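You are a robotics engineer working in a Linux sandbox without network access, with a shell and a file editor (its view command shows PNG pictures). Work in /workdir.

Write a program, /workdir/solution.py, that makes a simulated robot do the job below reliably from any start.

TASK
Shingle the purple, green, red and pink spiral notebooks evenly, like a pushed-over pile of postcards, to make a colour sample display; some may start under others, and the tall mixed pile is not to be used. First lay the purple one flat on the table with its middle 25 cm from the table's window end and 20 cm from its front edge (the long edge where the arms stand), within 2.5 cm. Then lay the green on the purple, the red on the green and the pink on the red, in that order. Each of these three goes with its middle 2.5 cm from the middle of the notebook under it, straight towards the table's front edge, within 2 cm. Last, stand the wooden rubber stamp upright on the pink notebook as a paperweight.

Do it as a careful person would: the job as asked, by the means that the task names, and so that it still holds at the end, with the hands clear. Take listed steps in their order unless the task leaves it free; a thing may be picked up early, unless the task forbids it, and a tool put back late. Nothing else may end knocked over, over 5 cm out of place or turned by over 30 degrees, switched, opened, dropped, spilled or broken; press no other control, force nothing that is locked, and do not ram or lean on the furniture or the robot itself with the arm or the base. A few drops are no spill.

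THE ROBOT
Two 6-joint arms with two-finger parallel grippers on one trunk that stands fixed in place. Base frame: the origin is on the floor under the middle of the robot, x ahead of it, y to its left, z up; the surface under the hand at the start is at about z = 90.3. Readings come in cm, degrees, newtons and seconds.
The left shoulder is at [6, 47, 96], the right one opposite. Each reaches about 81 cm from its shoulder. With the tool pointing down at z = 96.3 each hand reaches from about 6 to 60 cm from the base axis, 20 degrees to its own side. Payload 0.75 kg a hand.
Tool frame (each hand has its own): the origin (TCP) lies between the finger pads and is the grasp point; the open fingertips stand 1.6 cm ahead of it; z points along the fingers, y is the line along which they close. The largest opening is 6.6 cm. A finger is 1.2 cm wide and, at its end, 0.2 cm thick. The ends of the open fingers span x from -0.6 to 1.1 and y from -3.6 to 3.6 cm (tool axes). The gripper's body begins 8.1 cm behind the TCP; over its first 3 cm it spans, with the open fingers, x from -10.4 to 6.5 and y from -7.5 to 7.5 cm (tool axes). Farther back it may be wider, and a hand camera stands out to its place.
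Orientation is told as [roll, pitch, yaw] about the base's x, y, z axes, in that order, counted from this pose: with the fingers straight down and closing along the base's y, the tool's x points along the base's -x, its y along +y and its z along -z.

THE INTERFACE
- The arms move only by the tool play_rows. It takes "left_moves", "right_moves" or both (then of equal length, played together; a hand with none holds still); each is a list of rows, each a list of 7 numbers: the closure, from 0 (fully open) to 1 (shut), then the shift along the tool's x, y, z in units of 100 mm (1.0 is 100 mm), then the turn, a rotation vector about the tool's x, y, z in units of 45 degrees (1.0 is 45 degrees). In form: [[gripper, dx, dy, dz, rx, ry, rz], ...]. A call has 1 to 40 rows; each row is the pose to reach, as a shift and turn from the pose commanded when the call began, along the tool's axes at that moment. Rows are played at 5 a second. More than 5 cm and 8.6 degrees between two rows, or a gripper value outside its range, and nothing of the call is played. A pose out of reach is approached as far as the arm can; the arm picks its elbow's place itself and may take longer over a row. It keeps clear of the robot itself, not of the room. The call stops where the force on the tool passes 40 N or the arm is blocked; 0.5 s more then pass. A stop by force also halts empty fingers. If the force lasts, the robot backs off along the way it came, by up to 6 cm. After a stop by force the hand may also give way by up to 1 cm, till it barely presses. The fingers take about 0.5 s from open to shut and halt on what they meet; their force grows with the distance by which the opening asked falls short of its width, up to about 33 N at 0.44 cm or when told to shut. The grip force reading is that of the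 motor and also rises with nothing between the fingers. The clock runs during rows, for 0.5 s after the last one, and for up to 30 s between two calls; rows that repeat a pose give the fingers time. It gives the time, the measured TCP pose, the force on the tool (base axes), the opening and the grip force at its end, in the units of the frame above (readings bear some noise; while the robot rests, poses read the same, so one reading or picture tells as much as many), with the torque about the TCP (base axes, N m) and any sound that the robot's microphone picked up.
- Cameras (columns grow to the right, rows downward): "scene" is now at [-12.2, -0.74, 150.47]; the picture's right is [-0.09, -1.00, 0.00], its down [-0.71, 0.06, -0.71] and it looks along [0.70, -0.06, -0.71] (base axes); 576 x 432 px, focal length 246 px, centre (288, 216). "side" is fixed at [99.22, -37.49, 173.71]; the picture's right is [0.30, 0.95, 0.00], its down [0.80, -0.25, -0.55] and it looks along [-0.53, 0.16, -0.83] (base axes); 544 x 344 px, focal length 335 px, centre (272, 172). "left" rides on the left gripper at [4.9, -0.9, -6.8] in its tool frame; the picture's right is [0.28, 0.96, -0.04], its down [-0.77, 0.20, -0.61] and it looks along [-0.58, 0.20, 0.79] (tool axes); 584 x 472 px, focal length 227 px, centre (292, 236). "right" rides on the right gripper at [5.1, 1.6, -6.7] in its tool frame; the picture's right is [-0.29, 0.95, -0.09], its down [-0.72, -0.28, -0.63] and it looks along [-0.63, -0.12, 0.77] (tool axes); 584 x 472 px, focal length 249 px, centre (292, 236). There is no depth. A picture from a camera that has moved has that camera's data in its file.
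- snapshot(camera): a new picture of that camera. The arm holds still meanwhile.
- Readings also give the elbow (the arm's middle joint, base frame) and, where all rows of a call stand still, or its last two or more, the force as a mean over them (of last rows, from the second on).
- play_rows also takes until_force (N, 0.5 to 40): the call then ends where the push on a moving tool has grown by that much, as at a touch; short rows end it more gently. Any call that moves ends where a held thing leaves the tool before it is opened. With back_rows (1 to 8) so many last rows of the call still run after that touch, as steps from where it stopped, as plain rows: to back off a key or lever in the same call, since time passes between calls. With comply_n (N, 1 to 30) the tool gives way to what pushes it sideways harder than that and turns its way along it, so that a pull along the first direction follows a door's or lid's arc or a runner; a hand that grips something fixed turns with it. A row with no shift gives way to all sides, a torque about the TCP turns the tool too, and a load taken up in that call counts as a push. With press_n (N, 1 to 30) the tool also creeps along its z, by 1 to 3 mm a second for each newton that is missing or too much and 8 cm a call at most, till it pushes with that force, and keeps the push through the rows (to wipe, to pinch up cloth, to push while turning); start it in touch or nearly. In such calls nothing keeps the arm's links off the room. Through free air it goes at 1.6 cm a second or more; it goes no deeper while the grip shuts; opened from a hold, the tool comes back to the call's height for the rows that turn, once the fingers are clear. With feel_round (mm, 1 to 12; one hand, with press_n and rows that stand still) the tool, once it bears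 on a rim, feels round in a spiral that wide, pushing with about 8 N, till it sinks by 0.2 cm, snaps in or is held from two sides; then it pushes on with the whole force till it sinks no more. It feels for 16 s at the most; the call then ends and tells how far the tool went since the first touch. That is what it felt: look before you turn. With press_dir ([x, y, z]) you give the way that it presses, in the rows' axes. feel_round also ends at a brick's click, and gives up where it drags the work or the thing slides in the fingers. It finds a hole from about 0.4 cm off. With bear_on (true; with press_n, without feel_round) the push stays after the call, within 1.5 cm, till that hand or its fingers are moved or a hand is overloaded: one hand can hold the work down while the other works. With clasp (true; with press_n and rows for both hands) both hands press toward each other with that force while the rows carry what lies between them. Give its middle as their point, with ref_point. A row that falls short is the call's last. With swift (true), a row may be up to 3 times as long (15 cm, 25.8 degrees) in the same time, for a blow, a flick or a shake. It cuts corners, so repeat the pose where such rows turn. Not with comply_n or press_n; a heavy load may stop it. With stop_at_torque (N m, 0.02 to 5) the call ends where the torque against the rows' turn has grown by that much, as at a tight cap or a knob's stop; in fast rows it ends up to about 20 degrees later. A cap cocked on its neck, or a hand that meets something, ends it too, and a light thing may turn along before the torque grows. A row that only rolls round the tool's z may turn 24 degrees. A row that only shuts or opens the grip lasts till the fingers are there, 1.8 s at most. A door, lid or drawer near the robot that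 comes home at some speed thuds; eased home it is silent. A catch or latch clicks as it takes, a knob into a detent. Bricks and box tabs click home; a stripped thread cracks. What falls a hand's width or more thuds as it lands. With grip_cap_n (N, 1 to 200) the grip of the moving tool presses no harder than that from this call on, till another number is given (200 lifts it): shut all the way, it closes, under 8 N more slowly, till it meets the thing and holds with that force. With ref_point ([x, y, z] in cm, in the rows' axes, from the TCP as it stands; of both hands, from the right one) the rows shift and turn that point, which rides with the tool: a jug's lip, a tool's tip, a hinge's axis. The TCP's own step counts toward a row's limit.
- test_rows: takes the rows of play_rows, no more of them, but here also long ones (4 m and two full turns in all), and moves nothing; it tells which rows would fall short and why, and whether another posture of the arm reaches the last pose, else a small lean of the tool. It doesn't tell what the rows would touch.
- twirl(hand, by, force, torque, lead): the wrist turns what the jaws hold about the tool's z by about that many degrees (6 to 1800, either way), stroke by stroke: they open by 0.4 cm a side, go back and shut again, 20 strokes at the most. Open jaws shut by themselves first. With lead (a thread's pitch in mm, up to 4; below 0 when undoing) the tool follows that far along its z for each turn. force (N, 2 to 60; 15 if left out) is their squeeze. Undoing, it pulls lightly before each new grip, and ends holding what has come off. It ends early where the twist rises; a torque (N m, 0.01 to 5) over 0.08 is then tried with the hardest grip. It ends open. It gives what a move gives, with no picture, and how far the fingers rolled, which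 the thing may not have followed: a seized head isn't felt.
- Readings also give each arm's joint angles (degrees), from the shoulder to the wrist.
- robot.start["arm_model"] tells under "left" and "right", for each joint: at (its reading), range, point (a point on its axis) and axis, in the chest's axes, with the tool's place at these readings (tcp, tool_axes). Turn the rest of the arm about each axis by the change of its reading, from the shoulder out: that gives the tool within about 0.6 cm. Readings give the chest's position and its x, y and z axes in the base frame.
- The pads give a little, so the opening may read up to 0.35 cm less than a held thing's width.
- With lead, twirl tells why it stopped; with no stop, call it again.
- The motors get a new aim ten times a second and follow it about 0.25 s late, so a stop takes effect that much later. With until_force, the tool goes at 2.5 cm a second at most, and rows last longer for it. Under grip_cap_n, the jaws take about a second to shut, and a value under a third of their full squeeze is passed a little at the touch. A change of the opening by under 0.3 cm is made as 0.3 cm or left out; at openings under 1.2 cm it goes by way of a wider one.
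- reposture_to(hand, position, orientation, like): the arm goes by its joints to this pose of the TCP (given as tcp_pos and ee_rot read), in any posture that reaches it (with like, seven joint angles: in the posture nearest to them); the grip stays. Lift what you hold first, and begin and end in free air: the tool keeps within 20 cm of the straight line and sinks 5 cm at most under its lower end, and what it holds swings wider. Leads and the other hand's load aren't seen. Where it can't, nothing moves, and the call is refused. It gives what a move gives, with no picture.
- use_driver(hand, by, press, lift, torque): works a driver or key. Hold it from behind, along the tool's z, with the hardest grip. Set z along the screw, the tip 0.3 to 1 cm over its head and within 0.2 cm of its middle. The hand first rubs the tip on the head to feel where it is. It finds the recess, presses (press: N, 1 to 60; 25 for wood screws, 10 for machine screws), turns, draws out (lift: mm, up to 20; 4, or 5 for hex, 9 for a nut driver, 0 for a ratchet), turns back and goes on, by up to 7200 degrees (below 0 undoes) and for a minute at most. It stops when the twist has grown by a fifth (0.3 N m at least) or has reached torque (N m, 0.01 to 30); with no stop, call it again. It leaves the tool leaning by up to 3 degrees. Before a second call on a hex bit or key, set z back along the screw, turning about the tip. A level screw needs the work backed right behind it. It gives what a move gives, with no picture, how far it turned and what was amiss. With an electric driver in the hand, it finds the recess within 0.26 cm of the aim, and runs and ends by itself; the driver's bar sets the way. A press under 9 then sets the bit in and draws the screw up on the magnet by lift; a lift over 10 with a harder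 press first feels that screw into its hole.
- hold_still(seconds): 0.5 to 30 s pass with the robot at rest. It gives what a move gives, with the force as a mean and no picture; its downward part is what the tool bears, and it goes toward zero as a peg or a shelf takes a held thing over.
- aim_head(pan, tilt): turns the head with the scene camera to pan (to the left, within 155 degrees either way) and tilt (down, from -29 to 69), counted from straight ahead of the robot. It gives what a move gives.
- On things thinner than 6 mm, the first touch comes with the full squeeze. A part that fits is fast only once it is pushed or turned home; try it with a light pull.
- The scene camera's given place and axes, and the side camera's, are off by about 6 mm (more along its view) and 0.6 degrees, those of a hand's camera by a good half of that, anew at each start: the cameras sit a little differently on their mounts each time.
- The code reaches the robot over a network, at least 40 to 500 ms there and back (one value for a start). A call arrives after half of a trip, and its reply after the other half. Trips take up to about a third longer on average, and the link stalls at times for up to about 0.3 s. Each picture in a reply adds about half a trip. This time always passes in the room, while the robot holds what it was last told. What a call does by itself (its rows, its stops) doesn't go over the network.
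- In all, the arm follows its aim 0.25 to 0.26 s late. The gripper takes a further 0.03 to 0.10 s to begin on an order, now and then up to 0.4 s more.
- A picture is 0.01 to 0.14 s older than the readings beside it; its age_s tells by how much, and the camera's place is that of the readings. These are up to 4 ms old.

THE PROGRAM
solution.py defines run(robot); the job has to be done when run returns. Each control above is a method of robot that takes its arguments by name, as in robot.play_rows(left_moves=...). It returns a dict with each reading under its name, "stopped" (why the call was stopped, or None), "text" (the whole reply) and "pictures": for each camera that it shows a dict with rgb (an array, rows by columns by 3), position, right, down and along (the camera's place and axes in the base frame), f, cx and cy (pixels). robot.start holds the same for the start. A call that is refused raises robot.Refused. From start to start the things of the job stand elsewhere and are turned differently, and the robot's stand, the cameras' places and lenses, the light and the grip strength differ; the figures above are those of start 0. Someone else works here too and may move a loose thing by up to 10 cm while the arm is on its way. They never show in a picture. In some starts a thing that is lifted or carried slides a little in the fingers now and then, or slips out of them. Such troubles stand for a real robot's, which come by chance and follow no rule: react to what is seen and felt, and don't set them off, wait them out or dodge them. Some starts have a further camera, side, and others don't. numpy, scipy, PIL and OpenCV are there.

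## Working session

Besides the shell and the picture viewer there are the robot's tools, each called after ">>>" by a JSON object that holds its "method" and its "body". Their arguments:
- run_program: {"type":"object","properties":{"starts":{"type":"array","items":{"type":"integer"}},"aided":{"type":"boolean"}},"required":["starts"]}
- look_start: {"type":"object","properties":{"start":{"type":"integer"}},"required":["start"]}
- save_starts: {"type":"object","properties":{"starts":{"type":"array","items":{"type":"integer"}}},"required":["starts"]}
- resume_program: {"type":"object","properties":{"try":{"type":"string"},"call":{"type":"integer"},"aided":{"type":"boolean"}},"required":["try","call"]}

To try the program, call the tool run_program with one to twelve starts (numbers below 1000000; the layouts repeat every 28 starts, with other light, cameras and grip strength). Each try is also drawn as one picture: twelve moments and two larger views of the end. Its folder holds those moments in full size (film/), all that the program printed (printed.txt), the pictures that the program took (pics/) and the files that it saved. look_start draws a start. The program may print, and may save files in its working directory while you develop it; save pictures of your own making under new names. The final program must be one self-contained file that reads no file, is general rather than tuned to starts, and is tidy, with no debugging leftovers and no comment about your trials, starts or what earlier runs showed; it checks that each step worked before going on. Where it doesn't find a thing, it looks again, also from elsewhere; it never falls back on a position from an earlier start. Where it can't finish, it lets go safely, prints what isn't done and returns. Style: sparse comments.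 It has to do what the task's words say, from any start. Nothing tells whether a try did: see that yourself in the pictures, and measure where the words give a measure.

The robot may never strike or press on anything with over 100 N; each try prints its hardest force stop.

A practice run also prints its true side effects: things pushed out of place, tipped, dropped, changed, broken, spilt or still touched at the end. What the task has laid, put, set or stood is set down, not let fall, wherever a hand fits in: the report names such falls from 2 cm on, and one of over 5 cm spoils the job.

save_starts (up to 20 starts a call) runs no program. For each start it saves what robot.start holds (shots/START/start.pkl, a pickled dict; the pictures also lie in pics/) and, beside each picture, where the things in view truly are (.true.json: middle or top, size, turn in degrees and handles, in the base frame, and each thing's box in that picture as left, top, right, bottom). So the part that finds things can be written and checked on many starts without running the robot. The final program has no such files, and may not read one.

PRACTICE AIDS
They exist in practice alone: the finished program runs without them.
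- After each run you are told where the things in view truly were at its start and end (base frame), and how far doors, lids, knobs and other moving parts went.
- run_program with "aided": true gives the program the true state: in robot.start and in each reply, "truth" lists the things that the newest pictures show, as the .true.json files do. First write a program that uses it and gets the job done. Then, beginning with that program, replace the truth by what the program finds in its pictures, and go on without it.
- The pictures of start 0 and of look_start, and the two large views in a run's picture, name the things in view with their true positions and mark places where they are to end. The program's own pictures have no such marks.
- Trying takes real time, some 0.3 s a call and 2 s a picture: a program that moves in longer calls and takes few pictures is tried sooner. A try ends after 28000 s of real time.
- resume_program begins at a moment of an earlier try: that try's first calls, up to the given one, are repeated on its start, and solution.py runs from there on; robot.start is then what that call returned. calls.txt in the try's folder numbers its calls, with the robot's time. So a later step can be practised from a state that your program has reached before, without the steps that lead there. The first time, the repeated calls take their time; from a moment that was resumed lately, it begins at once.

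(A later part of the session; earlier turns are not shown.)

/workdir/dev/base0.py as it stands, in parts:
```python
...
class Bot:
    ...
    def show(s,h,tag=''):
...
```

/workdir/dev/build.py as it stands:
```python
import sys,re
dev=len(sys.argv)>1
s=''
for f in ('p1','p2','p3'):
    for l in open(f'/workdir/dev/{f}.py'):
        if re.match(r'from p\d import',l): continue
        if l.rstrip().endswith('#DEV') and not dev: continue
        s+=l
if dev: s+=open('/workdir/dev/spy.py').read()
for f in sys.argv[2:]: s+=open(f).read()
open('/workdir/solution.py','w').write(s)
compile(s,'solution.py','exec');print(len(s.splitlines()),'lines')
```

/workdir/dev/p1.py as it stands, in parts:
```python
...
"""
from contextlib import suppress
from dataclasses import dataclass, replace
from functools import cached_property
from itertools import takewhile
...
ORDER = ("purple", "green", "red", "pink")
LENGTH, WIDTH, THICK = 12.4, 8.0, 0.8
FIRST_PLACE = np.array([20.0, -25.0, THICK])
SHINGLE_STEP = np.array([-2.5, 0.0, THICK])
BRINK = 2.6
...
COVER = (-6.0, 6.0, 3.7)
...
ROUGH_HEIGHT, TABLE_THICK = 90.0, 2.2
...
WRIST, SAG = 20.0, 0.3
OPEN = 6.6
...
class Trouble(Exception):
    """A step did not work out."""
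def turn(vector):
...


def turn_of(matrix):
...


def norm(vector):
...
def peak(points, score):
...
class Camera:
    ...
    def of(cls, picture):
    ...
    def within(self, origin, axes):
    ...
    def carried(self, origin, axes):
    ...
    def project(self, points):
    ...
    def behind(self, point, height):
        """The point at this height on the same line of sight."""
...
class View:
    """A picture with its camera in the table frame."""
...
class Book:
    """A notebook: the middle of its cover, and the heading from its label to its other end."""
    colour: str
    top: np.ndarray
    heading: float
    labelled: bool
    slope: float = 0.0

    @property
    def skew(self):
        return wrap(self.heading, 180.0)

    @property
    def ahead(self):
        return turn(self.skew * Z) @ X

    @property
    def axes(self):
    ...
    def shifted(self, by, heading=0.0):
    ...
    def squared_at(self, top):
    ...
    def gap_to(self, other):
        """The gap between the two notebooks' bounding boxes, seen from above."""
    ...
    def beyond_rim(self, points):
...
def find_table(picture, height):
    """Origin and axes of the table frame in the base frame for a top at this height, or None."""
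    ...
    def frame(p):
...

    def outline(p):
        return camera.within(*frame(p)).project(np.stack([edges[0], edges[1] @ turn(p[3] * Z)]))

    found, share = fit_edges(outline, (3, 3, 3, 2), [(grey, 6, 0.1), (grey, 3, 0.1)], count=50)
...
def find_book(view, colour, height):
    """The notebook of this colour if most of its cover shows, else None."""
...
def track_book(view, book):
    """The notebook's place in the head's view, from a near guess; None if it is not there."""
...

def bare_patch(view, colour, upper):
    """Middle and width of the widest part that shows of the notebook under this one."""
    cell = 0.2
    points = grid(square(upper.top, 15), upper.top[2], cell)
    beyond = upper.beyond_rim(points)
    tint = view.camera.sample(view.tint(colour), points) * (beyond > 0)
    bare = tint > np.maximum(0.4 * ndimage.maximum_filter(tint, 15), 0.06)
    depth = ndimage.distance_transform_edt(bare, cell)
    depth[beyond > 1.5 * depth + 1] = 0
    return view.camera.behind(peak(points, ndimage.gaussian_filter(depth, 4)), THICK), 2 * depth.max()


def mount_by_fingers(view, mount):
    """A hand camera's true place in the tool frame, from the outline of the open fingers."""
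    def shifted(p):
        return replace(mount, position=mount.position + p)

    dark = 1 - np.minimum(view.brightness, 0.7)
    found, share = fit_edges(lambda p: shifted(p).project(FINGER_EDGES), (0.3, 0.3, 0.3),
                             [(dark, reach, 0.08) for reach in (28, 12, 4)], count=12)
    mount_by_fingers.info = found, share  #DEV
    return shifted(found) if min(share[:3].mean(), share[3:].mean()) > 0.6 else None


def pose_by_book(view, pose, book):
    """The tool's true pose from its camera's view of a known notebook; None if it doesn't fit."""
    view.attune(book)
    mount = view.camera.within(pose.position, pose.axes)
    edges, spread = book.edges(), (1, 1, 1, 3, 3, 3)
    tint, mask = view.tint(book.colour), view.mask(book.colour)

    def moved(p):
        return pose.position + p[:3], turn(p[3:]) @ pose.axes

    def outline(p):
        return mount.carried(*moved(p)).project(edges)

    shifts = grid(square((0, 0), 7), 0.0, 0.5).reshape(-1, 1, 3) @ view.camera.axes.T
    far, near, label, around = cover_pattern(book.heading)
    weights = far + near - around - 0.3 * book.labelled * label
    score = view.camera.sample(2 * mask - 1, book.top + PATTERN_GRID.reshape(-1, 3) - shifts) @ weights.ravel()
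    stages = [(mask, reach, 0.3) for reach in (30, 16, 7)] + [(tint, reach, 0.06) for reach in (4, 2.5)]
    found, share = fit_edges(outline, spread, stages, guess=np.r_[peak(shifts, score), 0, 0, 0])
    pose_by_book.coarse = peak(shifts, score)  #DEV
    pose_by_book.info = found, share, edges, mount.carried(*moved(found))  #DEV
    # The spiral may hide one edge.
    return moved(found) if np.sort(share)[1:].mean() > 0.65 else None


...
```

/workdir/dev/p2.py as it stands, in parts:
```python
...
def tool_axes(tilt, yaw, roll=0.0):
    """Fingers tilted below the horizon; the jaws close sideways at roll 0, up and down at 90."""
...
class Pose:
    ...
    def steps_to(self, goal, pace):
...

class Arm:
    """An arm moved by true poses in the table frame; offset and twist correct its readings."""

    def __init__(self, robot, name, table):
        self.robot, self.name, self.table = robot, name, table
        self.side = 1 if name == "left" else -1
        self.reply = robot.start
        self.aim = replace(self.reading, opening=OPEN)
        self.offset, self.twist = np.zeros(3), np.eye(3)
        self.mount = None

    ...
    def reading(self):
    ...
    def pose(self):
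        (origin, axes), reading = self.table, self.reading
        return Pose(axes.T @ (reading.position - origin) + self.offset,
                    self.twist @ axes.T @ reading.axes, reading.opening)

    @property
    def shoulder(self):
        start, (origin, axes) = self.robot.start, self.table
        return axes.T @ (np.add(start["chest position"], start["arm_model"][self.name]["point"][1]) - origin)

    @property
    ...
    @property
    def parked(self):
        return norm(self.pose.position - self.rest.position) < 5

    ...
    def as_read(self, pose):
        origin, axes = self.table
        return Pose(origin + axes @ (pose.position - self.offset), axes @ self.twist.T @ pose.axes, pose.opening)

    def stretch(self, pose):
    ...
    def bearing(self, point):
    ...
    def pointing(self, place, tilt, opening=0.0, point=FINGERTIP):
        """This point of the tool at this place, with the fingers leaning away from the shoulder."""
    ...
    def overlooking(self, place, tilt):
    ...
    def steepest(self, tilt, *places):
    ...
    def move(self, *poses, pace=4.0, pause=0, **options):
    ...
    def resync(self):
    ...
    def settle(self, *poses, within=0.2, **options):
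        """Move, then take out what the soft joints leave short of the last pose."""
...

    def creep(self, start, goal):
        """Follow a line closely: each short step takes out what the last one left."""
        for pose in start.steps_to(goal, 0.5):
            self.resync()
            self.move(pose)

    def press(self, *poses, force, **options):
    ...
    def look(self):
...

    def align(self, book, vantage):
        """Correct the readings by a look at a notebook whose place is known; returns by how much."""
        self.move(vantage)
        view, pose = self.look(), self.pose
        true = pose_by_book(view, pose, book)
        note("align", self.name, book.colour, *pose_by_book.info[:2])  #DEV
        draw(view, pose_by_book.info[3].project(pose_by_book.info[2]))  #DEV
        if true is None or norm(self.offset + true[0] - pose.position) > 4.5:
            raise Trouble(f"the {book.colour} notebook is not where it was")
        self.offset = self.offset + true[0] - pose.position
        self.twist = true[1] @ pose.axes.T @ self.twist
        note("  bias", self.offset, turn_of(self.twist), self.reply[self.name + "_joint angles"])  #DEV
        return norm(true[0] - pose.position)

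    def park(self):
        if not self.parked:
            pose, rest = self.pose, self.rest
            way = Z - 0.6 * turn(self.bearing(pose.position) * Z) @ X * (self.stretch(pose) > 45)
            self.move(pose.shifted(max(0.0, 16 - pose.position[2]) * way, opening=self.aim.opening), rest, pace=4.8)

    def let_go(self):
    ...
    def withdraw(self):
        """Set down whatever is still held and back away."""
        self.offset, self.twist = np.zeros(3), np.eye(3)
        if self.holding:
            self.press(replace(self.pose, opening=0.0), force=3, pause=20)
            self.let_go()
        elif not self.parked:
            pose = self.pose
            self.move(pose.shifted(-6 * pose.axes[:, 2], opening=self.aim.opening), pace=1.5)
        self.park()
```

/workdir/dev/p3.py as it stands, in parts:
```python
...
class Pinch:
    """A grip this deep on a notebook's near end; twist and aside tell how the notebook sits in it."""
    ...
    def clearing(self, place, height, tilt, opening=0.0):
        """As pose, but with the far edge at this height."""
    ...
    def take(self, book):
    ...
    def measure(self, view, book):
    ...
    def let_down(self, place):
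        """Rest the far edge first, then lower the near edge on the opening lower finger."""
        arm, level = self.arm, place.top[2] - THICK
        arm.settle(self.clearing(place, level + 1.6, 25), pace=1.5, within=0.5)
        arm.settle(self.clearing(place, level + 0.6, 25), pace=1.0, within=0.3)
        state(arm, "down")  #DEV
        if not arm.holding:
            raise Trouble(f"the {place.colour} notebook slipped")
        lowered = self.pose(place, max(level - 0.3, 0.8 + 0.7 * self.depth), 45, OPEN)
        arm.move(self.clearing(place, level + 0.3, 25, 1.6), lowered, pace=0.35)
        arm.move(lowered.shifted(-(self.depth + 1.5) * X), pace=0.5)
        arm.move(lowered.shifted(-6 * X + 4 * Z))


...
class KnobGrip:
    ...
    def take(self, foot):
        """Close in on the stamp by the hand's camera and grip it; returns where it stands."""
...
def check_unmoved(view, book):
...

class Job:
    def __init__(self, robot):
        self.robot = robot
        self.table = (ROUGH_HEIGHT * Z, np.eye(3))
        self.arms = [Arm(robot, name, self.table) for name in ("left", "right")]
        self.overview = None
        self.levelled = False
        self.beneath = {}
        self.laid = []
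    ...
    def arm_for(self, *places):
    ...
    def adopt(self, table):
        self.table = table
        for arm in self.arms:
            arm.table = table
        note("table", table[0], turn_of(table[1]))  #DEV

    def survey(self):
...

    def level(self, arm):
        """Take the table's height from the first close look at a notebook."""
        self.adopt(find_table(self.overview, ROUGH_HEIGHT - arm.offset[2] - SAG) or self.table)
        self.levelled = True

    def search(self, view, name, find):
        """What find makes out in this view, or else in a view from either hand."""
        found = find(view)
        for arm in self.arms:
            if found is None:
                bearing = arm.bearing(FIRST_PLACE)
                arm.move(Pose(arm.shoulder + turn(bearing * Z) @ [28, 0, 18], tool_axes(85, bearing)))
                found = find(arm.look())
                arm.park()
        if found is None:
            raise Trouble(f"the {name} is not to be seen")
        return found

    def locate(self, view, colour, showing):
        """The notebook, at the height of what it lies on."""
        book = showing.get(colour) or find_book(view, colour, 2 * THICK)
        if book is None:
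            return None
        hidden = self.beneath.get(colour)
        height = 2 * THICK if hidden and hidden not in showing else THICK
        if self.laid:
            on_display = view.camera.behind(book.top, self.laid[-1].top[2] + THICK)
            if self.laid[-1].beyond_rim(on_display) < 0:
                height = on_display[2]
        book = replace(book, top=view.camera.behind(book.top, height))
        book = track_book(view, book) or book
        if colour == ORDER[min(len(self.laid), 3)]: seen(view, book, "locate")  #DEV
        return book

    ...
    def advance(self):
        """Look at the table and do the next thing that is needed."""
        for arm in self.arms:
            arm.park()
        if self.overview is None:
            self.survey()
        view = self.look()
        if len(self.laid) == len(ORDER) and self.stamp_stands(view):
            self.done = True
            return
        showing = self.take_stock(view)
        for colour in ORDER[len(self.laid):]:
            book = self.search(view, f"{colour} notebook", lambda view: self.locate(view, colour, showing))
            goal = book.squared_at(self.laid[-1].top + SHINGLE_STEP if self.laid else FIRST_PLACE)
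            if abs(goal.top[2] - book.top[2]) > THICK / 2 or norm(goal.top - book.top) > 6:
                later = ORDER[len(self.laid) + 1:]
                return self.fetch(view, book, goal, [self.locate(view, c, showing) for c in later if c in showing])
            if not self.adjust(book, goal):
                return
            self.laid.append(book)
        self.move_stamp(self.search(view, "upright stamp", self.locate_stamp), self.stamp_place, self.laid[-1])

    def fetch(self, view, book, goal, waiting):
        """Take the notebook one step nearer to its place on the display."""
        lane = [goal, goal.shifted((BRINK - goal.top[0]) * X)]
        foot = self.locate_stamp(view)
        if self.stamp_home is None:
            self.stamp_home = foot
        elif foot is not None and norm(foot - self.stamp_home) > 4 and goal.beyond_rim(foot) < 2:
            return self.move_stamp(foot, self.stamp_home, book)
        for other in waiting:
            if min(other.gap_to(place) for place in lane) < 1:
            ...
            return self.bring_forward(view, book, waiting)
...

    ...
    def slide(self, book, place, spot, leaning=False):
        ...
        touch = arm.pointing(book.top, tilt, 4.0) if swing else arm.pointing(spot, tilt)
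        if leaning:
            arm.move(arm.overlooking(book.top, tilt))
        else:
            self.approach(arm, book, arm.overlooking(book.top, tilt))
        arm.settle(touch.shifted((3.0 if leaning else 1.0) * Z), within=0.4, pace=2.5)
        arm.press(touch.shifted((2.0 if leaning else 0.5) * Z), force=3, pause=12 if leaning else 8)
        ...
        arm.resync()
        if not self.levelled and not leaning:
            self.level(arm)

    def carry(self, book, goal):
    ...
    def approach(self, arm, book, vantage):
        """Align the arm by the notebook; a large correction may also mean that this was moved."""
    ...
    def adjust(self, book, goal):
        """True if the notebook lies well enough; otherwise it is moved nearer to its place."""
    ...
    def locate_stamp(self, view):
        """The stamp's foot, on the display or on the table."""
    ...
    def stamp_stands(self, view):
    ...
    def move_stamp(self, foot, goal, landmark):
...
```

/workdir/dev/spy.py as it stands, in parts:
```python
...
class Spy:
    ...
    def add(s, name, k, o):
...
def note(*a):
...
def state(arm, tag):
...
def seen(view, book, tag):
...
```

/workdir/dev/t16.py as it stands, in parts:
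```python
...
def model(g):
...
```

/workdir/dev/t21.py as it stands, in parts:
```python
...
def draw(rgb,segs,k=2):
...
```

```bash
cd /workdir/dev && cp p2.py p2_b.py && cp p3.py p3_b.py && python3 - <<'E'
s=open('p2.py').read()
a=s.index('class Arm:');b=s.index('    @property\n    def reading')
s=s[:a]+'''class Bias:
    """Kalman estimate of how an arm misreads its pose: joint offsets, a shift and a turn."""

    def __init__(self, model):
        self.model = model
        self.errors = np.zeros(13)
        self.doubt = np.diag(np.repeat([2.0, 0.5], [7, 6]) ** 2)

    def influence(self, angles):
        """How each error shifts and turns the tool at these joint angles, in the base frame."""
        points, axes = np.array([*self.model["point"], self.model["tcp"]]), np.array(self.model["axis"])
        for joint, change in enumerate(np.subtract(angles, self.model["at"])):
            swing = turn(change * axes[joint]).T
            points[joint:] = points[joint] + (points[joint:] - points[joint]) @ swing
            axes[joint:] = axes[joint:] @ swing
        shifts = np.radians(np.cross(axes, points[-1] - points[:-1]))
        return np.hstack([np.vstack([shifts.T, axes.T]), np.eye(6)])

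    def at(self, angles):
        shift, swing = np.split(self.influence(angles) @ self.errors, 2)
        return shift, turn(swing)

    def update(self, angles, surprise):
        influence = self.influence(angles)
        self.doubt += np.diag(np.repeat([0.0, 0.18], [7, 6]) ** 2)
        noise = np.diag(np.repeat([0.05, 0.2], 3) ** 2)
        gain = self.doubt @ influence.T @ np.linalg.inv(influence @ self.doubt @ influence.T + noise)
        self.errors += gain @ surprise
        self.doubt -= gain @ influence @ self.doubt


class Arm:
    """An arm that is moved by true poses in the table frame."""

    def __init__(self, robot, name, table):
        self.robot, self.name, self.table = robot, name, table
        self.side = 1 if name == "left" else -1
        self.reply = robot.start
        self.model = robot.start["arm_model"][name]
        self.bias = Bias(self.model)
        self.aim = replace(self.reading, opening=OPEN)
        self.mount = None

    @property
    def angles(self):
        return self.reply[f"{self.name}_joint angles"]

'''+s[b:]
s=s.replace('''        (origin, axes), reading = self.table, self.reading
        return Pose(axes.T @ (reading.position - origin) + self.offset,
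                    self.twist @ axes.T @ reading.axes, reading.opening)
''','''        (origin, axes), (shift, swing), reading = self.table, self.bias.at(self.angles), self.reading
        return Pose(axes.T @ (reading.position + shift - origin), axes.T @ swing @ reading.axes, reading.opening)
''')
s=s.replace('''        start, (origin, axes) = self.robot.start, self.table
        return axes.T @ (np.add(start["chest position"], start["arm_model"][self.name]["point"][1]) - origin)
''','''        origin, axes = self.table
        return axes.T @ (np.add(self.robot.start["chest position"], self.model["point"][1]) - origin)
''')
s=s.replace('''        origin, axes = self.table
        return Pose(origin + axes @ (pose.position - self.offset), axes @ self.twist.T @ pose.axes, pose.opening)
''','''        (origin, axes), (shift, swing) = self.table, self.bias.at(self.angles)
        return Pose(origin + axes @ pose.position - shift, swing.T @ axes @ pose.axes, pose.opening)
''')
s=s.replace('''    def creep(self, start, goal):''','''    def creep(self, start, goal, pace=0.5):''').replace("start.steps_to(goal, 0.5):\n            self.resync()\n            self.move(pose)","start.steps_to(goal, pace):\n            self.resync()\n            self.move(pose, pace=1.5)")
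a=s.index('        if true is None or norm(self.offset');b=s.index('    def park')
s=s[:a]+'''        if surprise is None or norm(surprise[:3]) > 4.5:
            raise Trouble(f"the {book.colour} notebook is not where it was")
        self.bias.update(self.angles, (surprise.reshape(2, 3) @ self.table[1].T).ravel())
        note("  bias", self.bias.at(self.angles)[0], turn_of(self.bias.at(self.angles)[1]), self.angles)  #DEV
        return surprise[:3]

'''+s[b:]
s=s.replace('''        view, pose = self.look(), self.pose
        true = pose_by_book(view, pose, book)
''','''        view = self.look()
        surprise = error_by_book(view, self.pose, book)
''').replace("returns by how much","returns the shift")
s=s.replace('''        self.offset, self.twist = np.zeros(3), np.eye(3)
        if self.holding:''','''        if self.holding:''')
s=s.replace('''            pose, rest = self.pose, self.rest
            way = Z - 0.6 * turn(self.bearing(pose.position) * Z) @ X * (self.stretch(pose) > 45)
            self.move(pose.shifted(max(0.0, 16 - pose.position[2]) * way, opening=self.aim.opening), rest, pace=4.8)
''','''            pose = replace(self.pose, opening=self.aim.opening)
            way = turn(self.bearing(pose.position) * Z) @ [-0.6, 0, 1] if self.stretch(pose) > 45 else Z
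            self.move(pose.shifted(max(0.0, 16 - pose.position[2]) * way), self.rest, pace=4.8)
''')
open('p2.py','w').write(s)

s=open('p1.py').read()
s=s.replace("pose_by_book","error_by_book").replace('''"""The tool's true pose from its camera's view of a known notebook; None if it doesn't fit."""''','''"""Shift and turn from this pose to the true one, by the hand's view of a known notebook, or None."""''')
s=s.replace("return moved(found) if np.sort","return found if np.sort")
s=s.replace('''    def moved(p):
        return pose.position + p[:3], turn(p[3:]) @ pose.axes

    def outline(p):
        return mount.carried(*moved(p)).project(edges)
''','''    def outline(p):
        return mount.carried(pose.position + p[:3], turn(p[3:]) @ pose.axes).project(edges)
''').replace("mount.carried(*moved(found))","mount.carried(pose.position + found[:3], turn(found[3:]) @ pose.axes)")
s=s.replace("from contextlib import suppress\n","from contextlib import suppress\nfrom copy import deepcopy\n")
open('p1.py','w').write(s)

s=open('p3.py').read()
s=s.replace('''        arm.settle(self.clearing(place, level + 1.6, 25), pace=1.5, within=0.5)
''','''        arm.creep(replace(arm.pose, opening=0.0), self.clearing(place, level + 1.7, 25), pace=3.0)
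''')
s=s.replace('''            arm.table = table
''','''            arm.table, arm.bias = table, Bias(arm.model)
''')
s=s.replace("ROUGH_HEIGHT - arm.offset[2] - SAG","ROUGH_HEIGHT - shift[2] - SAG").replace("def level(self, arm):","def level(self, shift):")
s=s.replace('''        if leaning:
            arm.move(arm.overlooking(book.top, tilt))
        else:
            self.approach(arm, book, arm.overlooking(book.top, tilt))
''','''        if leaning:
            arm.move(arm.overlooking(book.top, tilt))
        else:
            self.approach(arm, book, arm.overlooking(book.top, tilt))
''')
s=s.replace('''        if not self.levelled and not leaning:
            self.level(arm)
''','')
a=s.index('    def level(');b=s.index('    def search')
s=s[:a]+'''    def level(self, book):
        """Take the table's height from a close look at a notebook."""
        arm = self.arm_for(book.top, FIRST_PLACE)
        shift = arm.align(book, arm.overlooking(book.top, 65))
        arm.park()
        arm.bias = Bias(arm.model)
        check_unmoved(self.look(), book)
        self.adopt(find_table(self.overview, ROUGH_HEIGHT - shift[2] - SAG) or self.table)
        self.levelled = True

'''+s[b:]
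a=s.index('    def locate(');b=s.index('    def fetch')
s=s[:a]+'''    def hidden_under(self, colour, showing):
        lower = self.beneath.get(colour)
        return [lower, *self.hidden_under(lower, showing)] if lower and lower not in showing else []

    def take_stock(self, view):
        """The notebooks that show. One of these no longer counts as laid until it is checked."""
        showing = {colour: book for colour in ORDER if (book := find_book(view, colour, 2 * THICK))}
        self.beneath = {upper: lower for upper, lower in self.beneath.items() if lower not in showing}
        if not self.levelled:
            self.beneath = guess_piles(view, showing)
            note("beneath", self.beneath)  #DEV
        half_hidden = {}
        for upper in showing.keys() & self.beneath.keys():
            lower = self.beneath[upper]
            patch, width = bare_patch(view, lower, showing[upper])
            if width > 4.5:
                half_hidden[lower] = replace(showing[upper], colour=lower, top=patch)
        self.laid = list(takewhile(lambda book: book.colour not in showing | half_hidden, self.laid))
        for colour, book in showing.items():
            pile = self.hidden_under(colour, showing | half_hidden)
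            book = replace(book, top=view.camera.behind(book.top, THICK * (1 + len(pile))))
            showing[colour] = track_book(view, book) or book
            seen(view, showing[colour], "locate")  #DEV
            if self.laid and self.laid[-1].colour in pile and self.laid[-1].beyond_rim(book.top) > 1:
                self.laid = []
        return showing | half_hidden

    def advance(self):
        """Look at the table and do the next thing that is needed."""
        for arm in self.arms:
            arm.park()
        if self.overview is None:
            self.survey()
        view = self.look()
        if len(self.laid) == len(ORDER) and self.stamp_stands(view):
            self.done = True
            return
        waiting = self.take_stock(view)
        if waiting and not self.levelled:
            return self.level(next(iter(waiting.values())))
        for colour in ORDER[len(self.laid):]:
            place = self.laid[-1].top + SHINGLE_STEP if self.laid else FIRST_PLACE
            for upper in waiting:
                if colour in self.hidden_under(upper, waiting):
                    book = waiting.pop(upper)
                    aside = free_place(book, [book, *waiting.values(), *lane_to(book.squared_at(place))])
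                    return self.fetch(view, book, book.squared_at([BRINK + 1, aside.top[1], THICK]), waiting)
            book = waiting.pop(colour, None) or self.search(
                view, f"{colour} notebook", lambda view: find_book(view, colour, THICK))
            goal = book.squared_at(place)
            if not self.is_near(book, goal):
                return self.fetch(view, book, goal, waiting)
            if not self.adjust(book, goal):
                return
            self.laid.append(book)
        self.move_stamp(self.search(view, "upright stamp", self.locate_stamp), self.stamp_place, self.laid[-1])

'''+s[b:]
open('p3.py','w').write(s)
E
sed -n '/def fetch/,/def stamp_place/p' p3.py | head -150 >/dev/null
```

```text
(no output)
```

```bash
cd /workdir/dev && python3 - <<'E'
s=open('p1.py').read()
s=s.replace("from copy import deepcopy\n","")
s=s.replace('''def mount_by_fingers''','''def guess_piles(view, showing):
    """For each notebook that shows, the hidden one that peeps out from under it."""
    beneath = {}
    for colour in ORDER:
        uppers = [book for book in showing.values() if book.colour not in beneath]
        if uppers and colour not in showing:
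            beneath[max(uppers, key=lambda book: bare_patch(view, colour, book)[1]).colour] = colour
    return beneath


def mount_by_fingers''')
open('p1.py','w').write(s)
s=open('p2.py').read()
a=s.index('    def align(');b=s.index('    def park')
s=s[:a]+'''    def sight(self, book, vantage):
        """The error of the arm's pose, by a look at a notebook whose place is known."""
        self.move(vantage)
        view = self.look()
        error = error_by_book(view, self.pose, book)
        note("align", self.name, book.colour, *error_by_book.info[:2])  #DEV
        draw(view, error_by_book.info[3].project(error_by_book.info[2]))  #DEV
        if error is None or norm(error[:3]) > 4.5:
            raise Trouble(f"the {book.colour} notebook is not where it was")
        return error

    def correct(self, error):
        self.bias.update(self.angles, (error.reshape(2, 3) @ self.table[1].T).ravel())
        note("  bias", self.bias.at(self.angles)[0], turn_of(self.bias.at(self.angles)[1]), self.angles)  #DEV

'''+s[b:]
open('p2.py','w').write(s)
s=open('p3.py').read()
a=s.index('class Job:');b=s.index('    @property\n    def stamp_place')
s=s[:a]+'''def lane_to(goal):
    return [goal, goal.shifted((BRINK - goal.top[0]) * X)]


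def place_at_brink(book, obstacles):
    places = [book.squared_at([BRINK, y, book.top[2]]) for y in np.arange(-58.0, -6.0, 0.2)]
    free = [place for place in places if all(place.gap_to(other) > 1 for other in obstacles)]
    return min(free or places, key=lambda place: norm(place.top - book.top))


class Job:
    def __init__(self, robot):
        self.robot = robot
        self.table = (ROUGH_HEIGHT * Z, np.eye(3))
        self.arms = [Arm(robot, name, self.table) for name in ("left", "right")]
        self.carrier = None
        self.overview = None
        self.levelled = False
        self.beneath = {}
        self.laid = []
        self.nudges = 0
        self.stamp_home = None
        self.done = False

    def head_picture(self):
        return self.robot.snapshot(camera="scene")["pictures"]["scene"]

    def look(self):
        picture = self.head_picture()
        return View(picture["rgb"], Camera.of(picture).within(*self.table))

    def arm_for(self, *places):
        return min(self.arms, key=lambda arm: max(norm(place - arm.shoulder) for place in places))

    def adopt(self, table):
        self.table = table
        for arm in self.arms:
            arm.table = table
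        note("table", table[0], turn_of(table[1]))  #DEV

    def survey(self):
        for pan, tilt in (0, 48), (12, 42), (-12, 54):
            self.robot.aim_head(pan=pan, tilt=tilt)
            picture = self.head_picture()
            table = find_table(picture, ROUGH_HEIGHT)
            if table:
                self.overview = picture
                return self.adopt(table)
        raise Trouble("the table's corner is not to be seen")

    def level(self, book):
        """Take the table's height from a close look at a notebook."""
        arm = self.arm_for(book.top)
        error = arm.sight(book, arm.overlooking(book.top, arm.steepest(65, book.top)))
        self.adopt(find_table(self.overview, ROUGH_HEIGHT - error[2] - SAG) or self.table)
        self.levelled = True

    def approach(self, arm, book, vantage):
        """Align the arm by the notebook; a large error may also mean that this was moved."""
        error = arm.sight(book, vantage)
        if norm(error[:3]) > 1.3:
            check_unmoved(self.look(), book)
            arm.correct(error)
            error = arm.sight(book, vantage)
        arm.correct(error)

    def search(self, view, name, find):
        """What find makes out in this view, or else in a view from either hand."""
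        found = find(view)
        for arm in self.arms:
            if found is None:
                bearing = arm.bearing(FIRST_PLACE)
                arm.move(Pose(arm.shoulder + turn(bearing * Z) @ [28, 0, 18], tool_axes(85, bearing)))
                found = find(arm.look())
                arm.park()
        if found is None:
            raise Trouble(f"the {name} is not to be seen")
        return found

    def pile_under(self, colour, apart=()):
        lower = self.beneath.get(colour)
        return [lower, *self.pile_under(lower, apart)] if lower and lower not in apart else []

    def take_stock(self, view):
        """The notebooks that show; one of these no longer counts as laid until it is checked."""
        showing = {colour: book for colour in ORDER if (book := find_book(view, colour, 2 * THICK))}
        if not self.levelled:
            self.beneath = guess_piles(view, showing)
            note("beneath", self.beneath)  #DEV
        self.beneath = {upper: lower for upper, lower in self.beneath.items() if lower not in showing}
        self.laid = list(takewhile(lambda book: book.colour not in showing, self.laid))
        half_hidden = {}
        for colour, book in showing.items():
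            book = refit(view, book, THICK * (1 + len(self.pile_under(colour))))
            lower = self.beneath.get(colour)
            if lower:
                patch, width = bare_patch(view, lower, book)
                if not self.still_laid(lower, book, width) and width > 4.5:
                    half_hidden[lower] = replace(book, colour=lower, top=patch)
                    book = refit(view, book, THICK)
            showing[colour] = book
            if ORDER.index(colour) <= len(self.laid) + 1: seen(view, book, "locate")  #DEV
        return showing | half_hidden

    def still_laid(self, colour, upper, width):
        """Check a covered notebook of the display by the width that shows of it."""
        if not self.laid or self.laid[-1].colour != colour:
            return False
        offset = abs(self.laid[-1].top - upper.top - THICK * X)
        expected = min(offset[:2].max(), 2 * COVER[2])
        note("strip", colour, width, expected)  #DEV
        if abs(max(width, 1.7) - max(expected, 1.7)) < 1.8:
            return True
        self.laid.pop()
        return False

    def advance(self):
        """Look at the table and do the next thing that is needed."""
        for arm in self.arms:
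            arm.park()
        if self.overview is None:
            self.survey()
        view = self.look()
        if len(self.laid) == len(ORDER) and self.stamp_stands(view):
            self.done = True
            return
        loose = self.take_stock(view)
        if loose and not self.levelled:
            return self.level(next(iter(loose.values())))
        for colour in ORDER[len(self.laid):]:
            topmost = next((upper for upper in loose if colour in self.pile_under(upper)), colour)
            book = loose.pop(topmost, None) or self.search(
                view, f"{colour} notebook", lambda view: find_book(view, colour, THICK))
            others = list(loose.values())
            goal = book.squared_at(self.laid[-1].top + SHINGLE_STEP if self.laid else FIRST_PLACE)
            if topmost != colour:
                aside = place_at_brink(book, others + lane_to(book) + lane_to(goal))
                return self.fetch(view, book, book.squared_at([BRINK + 1, aside.top[1], THICK]), others)
            miss = goal.top - book.top
            if abs(miss[2]) > THICK / 2 or norm(miss) > 8 or abs(book.skew) > 15 or self.nudges > 4:
                return self.fetch(view, book, goal, others)
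            # The pile tips if its steps come out only a little too long.
            too_long, too_far = (0.3, 1.25) if self.nudges < 2 else (0.6, 1.6)
            note("miss", book.colour, miss, book.skew)  #DEV
            if norm(miss) > too_far or (self.laid and miss[0] > too_long):
                return self.adjust(book, goal, miss[0] > too_long)
            self.laid.append(book)
        self.move_stamp(self.search(view, "upright stamp", self.locate_stamp), self.stamp_place, self.laid[-1])

    def fetch(self, view, book, goal, others):
        """Take the notebook one step nearer to being laid at the goal."""
        foot = self.locate_stamp(view)
        if self.stamp_home is None:
            self.stamp_home = foot
        elif foot is not None and norm(foot - self.stamp_home) > 4 and goal.beyond_rim(foot) < 2:
            return self.move_stamp(foot, self.stamp_home, book)
        lane = lane_to(goal)
        for other in others:
            if other.colour not in self.beneath.values() and min(map(other.gap_to, lane)) < 0.8:
                return self.bring_forward(view, other, [b for b in others + [book] if b is not other], lane)
        crowded = any(book.gap_to(other) < 0 for other in others + self.laid)
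        if crowded or book.top[0] > BRINK + 1 or abs(book.skew) > 15:
            return self.bring_forward(view, book, others)
        self.carry(book, goal)

    def bring_forward(self, view, book, others, reserved=()):
        """Slide the notebook towards the nearest free stretch of the front edge."""
        place = place_at_brink(book, [*others, *self.laid, *reserved])
        piled = book.top[2] > 1.5 * THICK
        leaning = not piled and any(book.gap_to(other) < -0.7 for other in others + self.laid)
        spot, way = book.top + (0.0 if leaning else 2.0) * X, place.top - book.top
        if piled:
            # Go in short strokes while it is not sure that the lower notebook comes along.
            patch, width = bare_patch(view, self.beneath[book.colour], book)
            note("patch", patch, width)  #DEV
            if width > 2.0:
                spot = patch
            else:
                strokes = int(norm(way) / (4.6 - max(width, 1.0))) + 1
                place = book.squared_at(book.top + way / strokes)
        self.slide(book, place, spot, leaning)

    def slide(self, book, place, spot, leaning=False):
        """Press on this spot and draw the notebook to this place; two fingertips also turn it."""
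        arm = self.arm_for(book.top, FIRST_PLACE)
        tilt = arm.steepest(65, spot, spot + place.top - book.top)
        swing = np.clip(-book.skew, -35, 35) if abs(book.skew) > 10 else 0.0
        touch = arm.pointing(book.top, tilt, 4.0) if swing else arm.pointing(spot, tilt)
        vantage, gap = arm.overlooking(book.top, tilt), 2.0 if leaning else 0.5
        if leaning:
            arm.move(vantage)
        else:
            self.approach(arm, book, vantage)
        arm.settle(touch.shifted(2 * gap * Z), within=0.4, pace=2.5)
        arm.press(touch.shifted(gap * Z), force=3, pause=12 if leaning else 8)
        state(arm, "pressed")  #DEV
        view = self.look()
        found = track_book(view, book)
        seen(view, found or book, "track" if found else "track LOST")  #DEV
        if found is None:
            raise Trouble(f"the {book.colour} notebook is not under the fingers")
        about = turn(swing * Z)
        end = Pose(place.top + about @ (touch.position - found.top), about @ touch.axes, touch.opening)
        arm.press(end.shifted(gap * Z), force=3, pace=1.0)
        state(arm, "dragged")  #DEV
        arm.move(end.shifted(3.5 * Z), pace=1.0)
        arm.resync()

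    def carry(self, book, goal):
        arm = self.carrier = self.arm_for(book.top, goal.top)
        pinch = Pinch(arm, 1.25 if book.top[2] > 1.5 * THICK else 1.8)
        self.approach(arm, book, pinch.vantage(book))
        pinch.take(book)
        self.nudges = 0
        height = max(goal.top[2], book.top[2], 2 * THICK) + 1.0
        raised = pinch.clearing(book.shifted(X), height, 10)
        try:
            arm.settle(raised, within=0.6, pace=1.5)
            arm.move(pinch.clearing(lane_to(goal)[1].shifted(X), height, 10), pace=1.5)
            state(arm, "carried")  #DEV
            view = self.look()
            if goal.top[2] > 1.5 * THICK:
                check_unmoved(view, self.laid[-1])
                self.beneath[book.colour] = self.laid[-1].colour
            pinch.measure(view, book)
            pinch.let_down(goal.shifted(-0.3 * X))
        except Trouble:
            if arm.holding:
                arm.move(raised, pace=1.5)
                pinch.let_down(book.shifted(X))
            raise

    def adjust(self, book, goal, juts_out):
        """Move a notebook that lies nearly right the rest of the way."""
        self.nudges += 1
        if not self.laid:
            return self.slide(book, goal, book.top)
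        miss = goal.top - book.top
        way = np.sign(miss) * (X if juts_out or abs(miss[0]) > abs(miss[1]) else Y)
        self.nudge(book, way, way @ miss + 0.15 * self.nudges)

    def nudge(self, book, way, distance):
        """Push the notebook by an edge. One that juts out far may have tipped onto the table."""
        arm, touch = self.carrier, book.top - way * [LENGTH / 2, WIDTH / 2, 0] - 0.5 * Z
        if way[0] > 0:
            touch[2] = 0.6
        tilt = arm.steepest(65, touch + 3 * Z - 2.5 * way)
        vantage = arm.overlooking(book.top, tilt)
        if way[0] * distance > 1.5:
            arm.move(vantage)
        else:
            self.approach(arm, book, vantage)
        start, end = (arm.pointing(touch + along * way, tilt) for along in (-1.5, distance))
        above = start.shifted(1.2 * Z - way)
        arm.settle(above.shifted(2 * Z), above, within=0.4, pace=2.5)
        arm.creep(above, start)
        arm.creep(start, end)
        state(arm, "NUDGED")  #DEV
        note("  aim", end.tip)  #DEV
        arm.creep(end, end.shifted(2 * Z - 1.5 * way))

'''+s[b:]
s=s.replace('''    def pile_under(self, colour, apart=()):
        lower = self.beneath.get(colour)
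        return [lower, *self.pile_under(lower, apart)] if lower and lower not in apart else []
''','''    def pile_under(self, colour):
        lower = self.beneath.get(colour)
        return [lower, *self.pile_under(lower)] if lower else []
''')
open('p3.py','w').write(s)
s=open('p1.py').read()
s=s.replace('''def bare_patch''','''def refit(view, book, height):
    book = replace(book, top=view.camera.behind(book.top, height))
    return track_book(view, book) or book


def bare_patch''')
s=s.replace('''    return view.camera.behind(peak(points, ndimage.gaussian_filter(depth, 4)), THICK), 2 * depth.max()''','''    middle = peak(points, ndimage.gaussian_filter(depth, 4))
    return view.camera.behind(middle, upper.top[2] - THICK), 2 * depth.max()''')
open('p1.py','w').write(s)
E
python3 build.py dev
```

```text
1383 lines
```

```bash
cd /workdir/dev && wc -l p1.py p2.py p3.py && grep -nE "^(class|def) " p2.py p3.py | cut -c1-60 | tr '\n' ';'; grep -c "def " p2.py; grep -n "    def " p2.py | cut -c1-40 | tr '\n' ';'
```

```text
  438 p1.py
  426 p2.py
  446 p3.py
 1310 total
p2.py:4:def tool_axes(tilt, yaw, roll=0.0):;p2.py:10:class Pose:;p2.py:35:class Bias:;p2.py:66:class Arm:;p3.py:5:class Pinch:;p3.py:66:class KnobGrip:;p3.py:112:def check_unmoved(view, book):;p3.py:121:def lane_to(goal):;p3.py:125:def place_at_brink(book, obstacles):;p3.py:131:class Job:;p3.py:426:def run(robot):;67
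16:    def tip(self):;19:    def shifted(self, by, **changes):;22:    def steps_to(self, goal, pace):;29:    def row_to(self, goal):;38:    def __init__(self, model):;43:    def influence(self, angles):;53:    def at(self, angles):;57:    def update(self, angles, surprise;69:    def __init__(self, robot, name, t;79:    def angles(self):;83:    def reading(self):;89:    def pose(self):;94:    def shoulder(self):;99:    def rest(self):;103:    def parked(self):;107:    def holding(self):;110:    def as_read(self, pose):;114:    def stretch(self, pose):;117:    def bearing(self, point):;121:    def pointing(self, place, tilt, ;126:    def overlooking(self, place, til;129:    def steepest(self, tilt, *places;134:    def pinching(self, tip, tilt, ya;140:    def move(self, *poses, pace=4.0,;154:    def resync(self):;157:    def settle(self, *poses, within=;169:    def creep(self, start, goal, pac;175:    def press(self, *poses, force, *;179:    def look(self):;190:    def sight(self, book, vantage):;201:    def correct(self, error):;205:    def parked(self):;209:    def holding(self):;212:    def as_read(self, pose):;216:    def stretch(self, pose):;219:    def bearing(self, point):;223:    def pointing(self, place, tilt, ;228:    def overlooking(self, place, til;231:    def steepest(self, tilt, *places;236:    def pinching(self, tip, tilt, ya;242:    def move(self, *poses, pace=4.0,;256:    def resync(self):;259:    def settle(self, *poses, within=;271:    def creep(self, start, goal, pac;277:    def press(self, *poses, force, *;281:    def look(self):;292:    def align(self, book, vantage):;305:    def parked(self):;309:    def holding(self):;312:    def as_read(self, pose):;316:    def stretch(self, pose):;319:    def bearing(self, point):;323:    def pointing(self, place,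 tilt, ;328:    def overlooking(self, place, til;331:    def steepest(self, tilt, *places;336:    def pinching(self, tip, tilt, ya;342:    def move(self, *poses, pace=4.0,;356:    def resync(self):;359:    def settle(self, *poses, within=;371:    def creep(self, start, goal, pac;377:    def press(self, *poses, force, *;381:    def look(self):;392:    def align(self, book, vantage):;406:    def park(self):;412:    def let_go(self):;418:    def withdraw(self):;
```

```bash
cd /workdir/dev && sed -i '205,405d' p2.py && sed -n '186,230p' p2.py && python3 - <<'E'
s=open('p3.py').read()
s=s.replace('''        piled = book.top[2] > 1.5 * THICK
        leaning = not piled and any(book.gap_to(other) < -0.7 for other in others + self.laid)
''','''        leaning = any(book.gap_to(other) < -0.7 for other in others + self.laid)
''').replace("        if piled:\n","        if book.top[2] > 1.5 * THICK and not leaning:\n")
s=s.replace('''            if goal.top[2] > 1.5 * THICK:
                check''','''            self.beneath.pop(book.colour, None)
            if goal.top[2] > 1.5 * THICK:
                check''')
open('p3.py','w').write(s)
E
python3 build.py dev
cat > lint.py <<'E'
import ast,sys,builtins,re
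src=open('/workdir/solution.py').read();t=ast.parse(src)
defs={n.name for n in ast.walk(t) if isinstance(n,(ast.FunctionDef,ast.ClassDef))}
st={n.id for n in ast.walk(t) if isinstance(n,ast.Name) and isinstance(n.ctx,ast.Store)}|{n.arg for n in ast.walk(t) if isinstance(n,ast.arg)}|{(a.asname or a.name) for n in ast.walk(t) if isinstance(n,(ast.Import,ast.ImportFrom)) for a in n.names}|{n.name for n in ast.walk(t) if isinstance(n,ast.ExceptHandler) and n.name}
ld={n.id for n in ast.walk(t) if isinstance(n,ast.Name) and isinstance(n.ctx,ast.Load)};at={n.attr for n in ast.walk(t) if isinstance(n,ast.Attribute) and isinstance(n.ctx,ast.Load)}
sa={n.attr for n in ast.walk(t) if isinstance(n,ast.Attribute) and isinstance(n.ctx,ast.Store)}
print('undefined',ld-defs-st-set(dir(builtins)));print('unused',(defs|st|sa)-ld-at-{'_','__init__'})
print('attrs',{n.attr for n in ast.walk(t) if isinstance(n,ast.Attribute) and isinstance(n.value,ast.Name) and n.value.id in('self','arm','pinch','grip','job','book','view','pose')}-defs-sa-st)
print('long',[i+1 for i,l in enumerate(src.splitlines()) if len(l)>120 and '#DEV' not in l][:20])
E
python3 lint.py
```

```text
            note("mount", self.name, *mount_by_fingers.info)  #DEV
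            view.camera = (self.mount or mount).carried(pose.position, pose.axes)
        return view

    def sight(self, book, vantage):
        """The error of the arm's pose, by a look at a notebook whose place is known."""
        self.move(vantage)
        view = self.look()
        error = error_by_book(view, self.pose, book)
        note("align", self.name, book.colour, *error_by_book.info[:2])  #DEV
        draw(view, error_by_book.info[3].project(error_by_book.info[2]))  #DEV
        if error is None or norm(error[:3]) > 4.5:
            raise Trouble(f"the {book.colour} notebook is not where it was")
        return error

    def correct(self, error):
        self.bias.update(self.angles, (error.reshape(2, 3) @ self.table[1].T).ravel())
        note("  bias", self.bias.at(self.angles)[0], turn_of(self.bias.at(self.angles)[1]), self.angles)  #DEV

    def park(self):
        if not self.parked:
            pose = replace(self.pose, opening=self.aim.opening)
            way = turn(self.bearing(pose.position) * Z) @ [-0.6, 0, 1] if self.stretch(pose) > 45 else Z
            self.move(pose.shifted(max(0.0, 16 - pose.position[2]) * way), self.rest, pace=4.8)

    def let_go(self):
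        self.resync()
        pose = replace(self.pose, opening=OPEN)
        self.move(pose, pace=0.6)
        self.move(pose.shifted(-6 * pose.axes[:, 2]), pace=1.5)

    def withdraw(self):
        """Set down whatever is still held and back away."""
        if self.holding:
            self.press(replace(self.pose, opening=0.0), force=3, pause=20)
            self.let_go()
        elif not self.parked:
            pose = self.pose
            self.move(pose.shifted(-6 * pose.axes[:, 2], opening=self.aim.opening), pace=1.5)
        self.park()
1182 lines
undefined set()
unused {'__getattr__', 'coarse', 'run'}
attrs set()
long [414, 1117, 1124, 1126, 1131, 1136, 1144, 1162, 1174]
```

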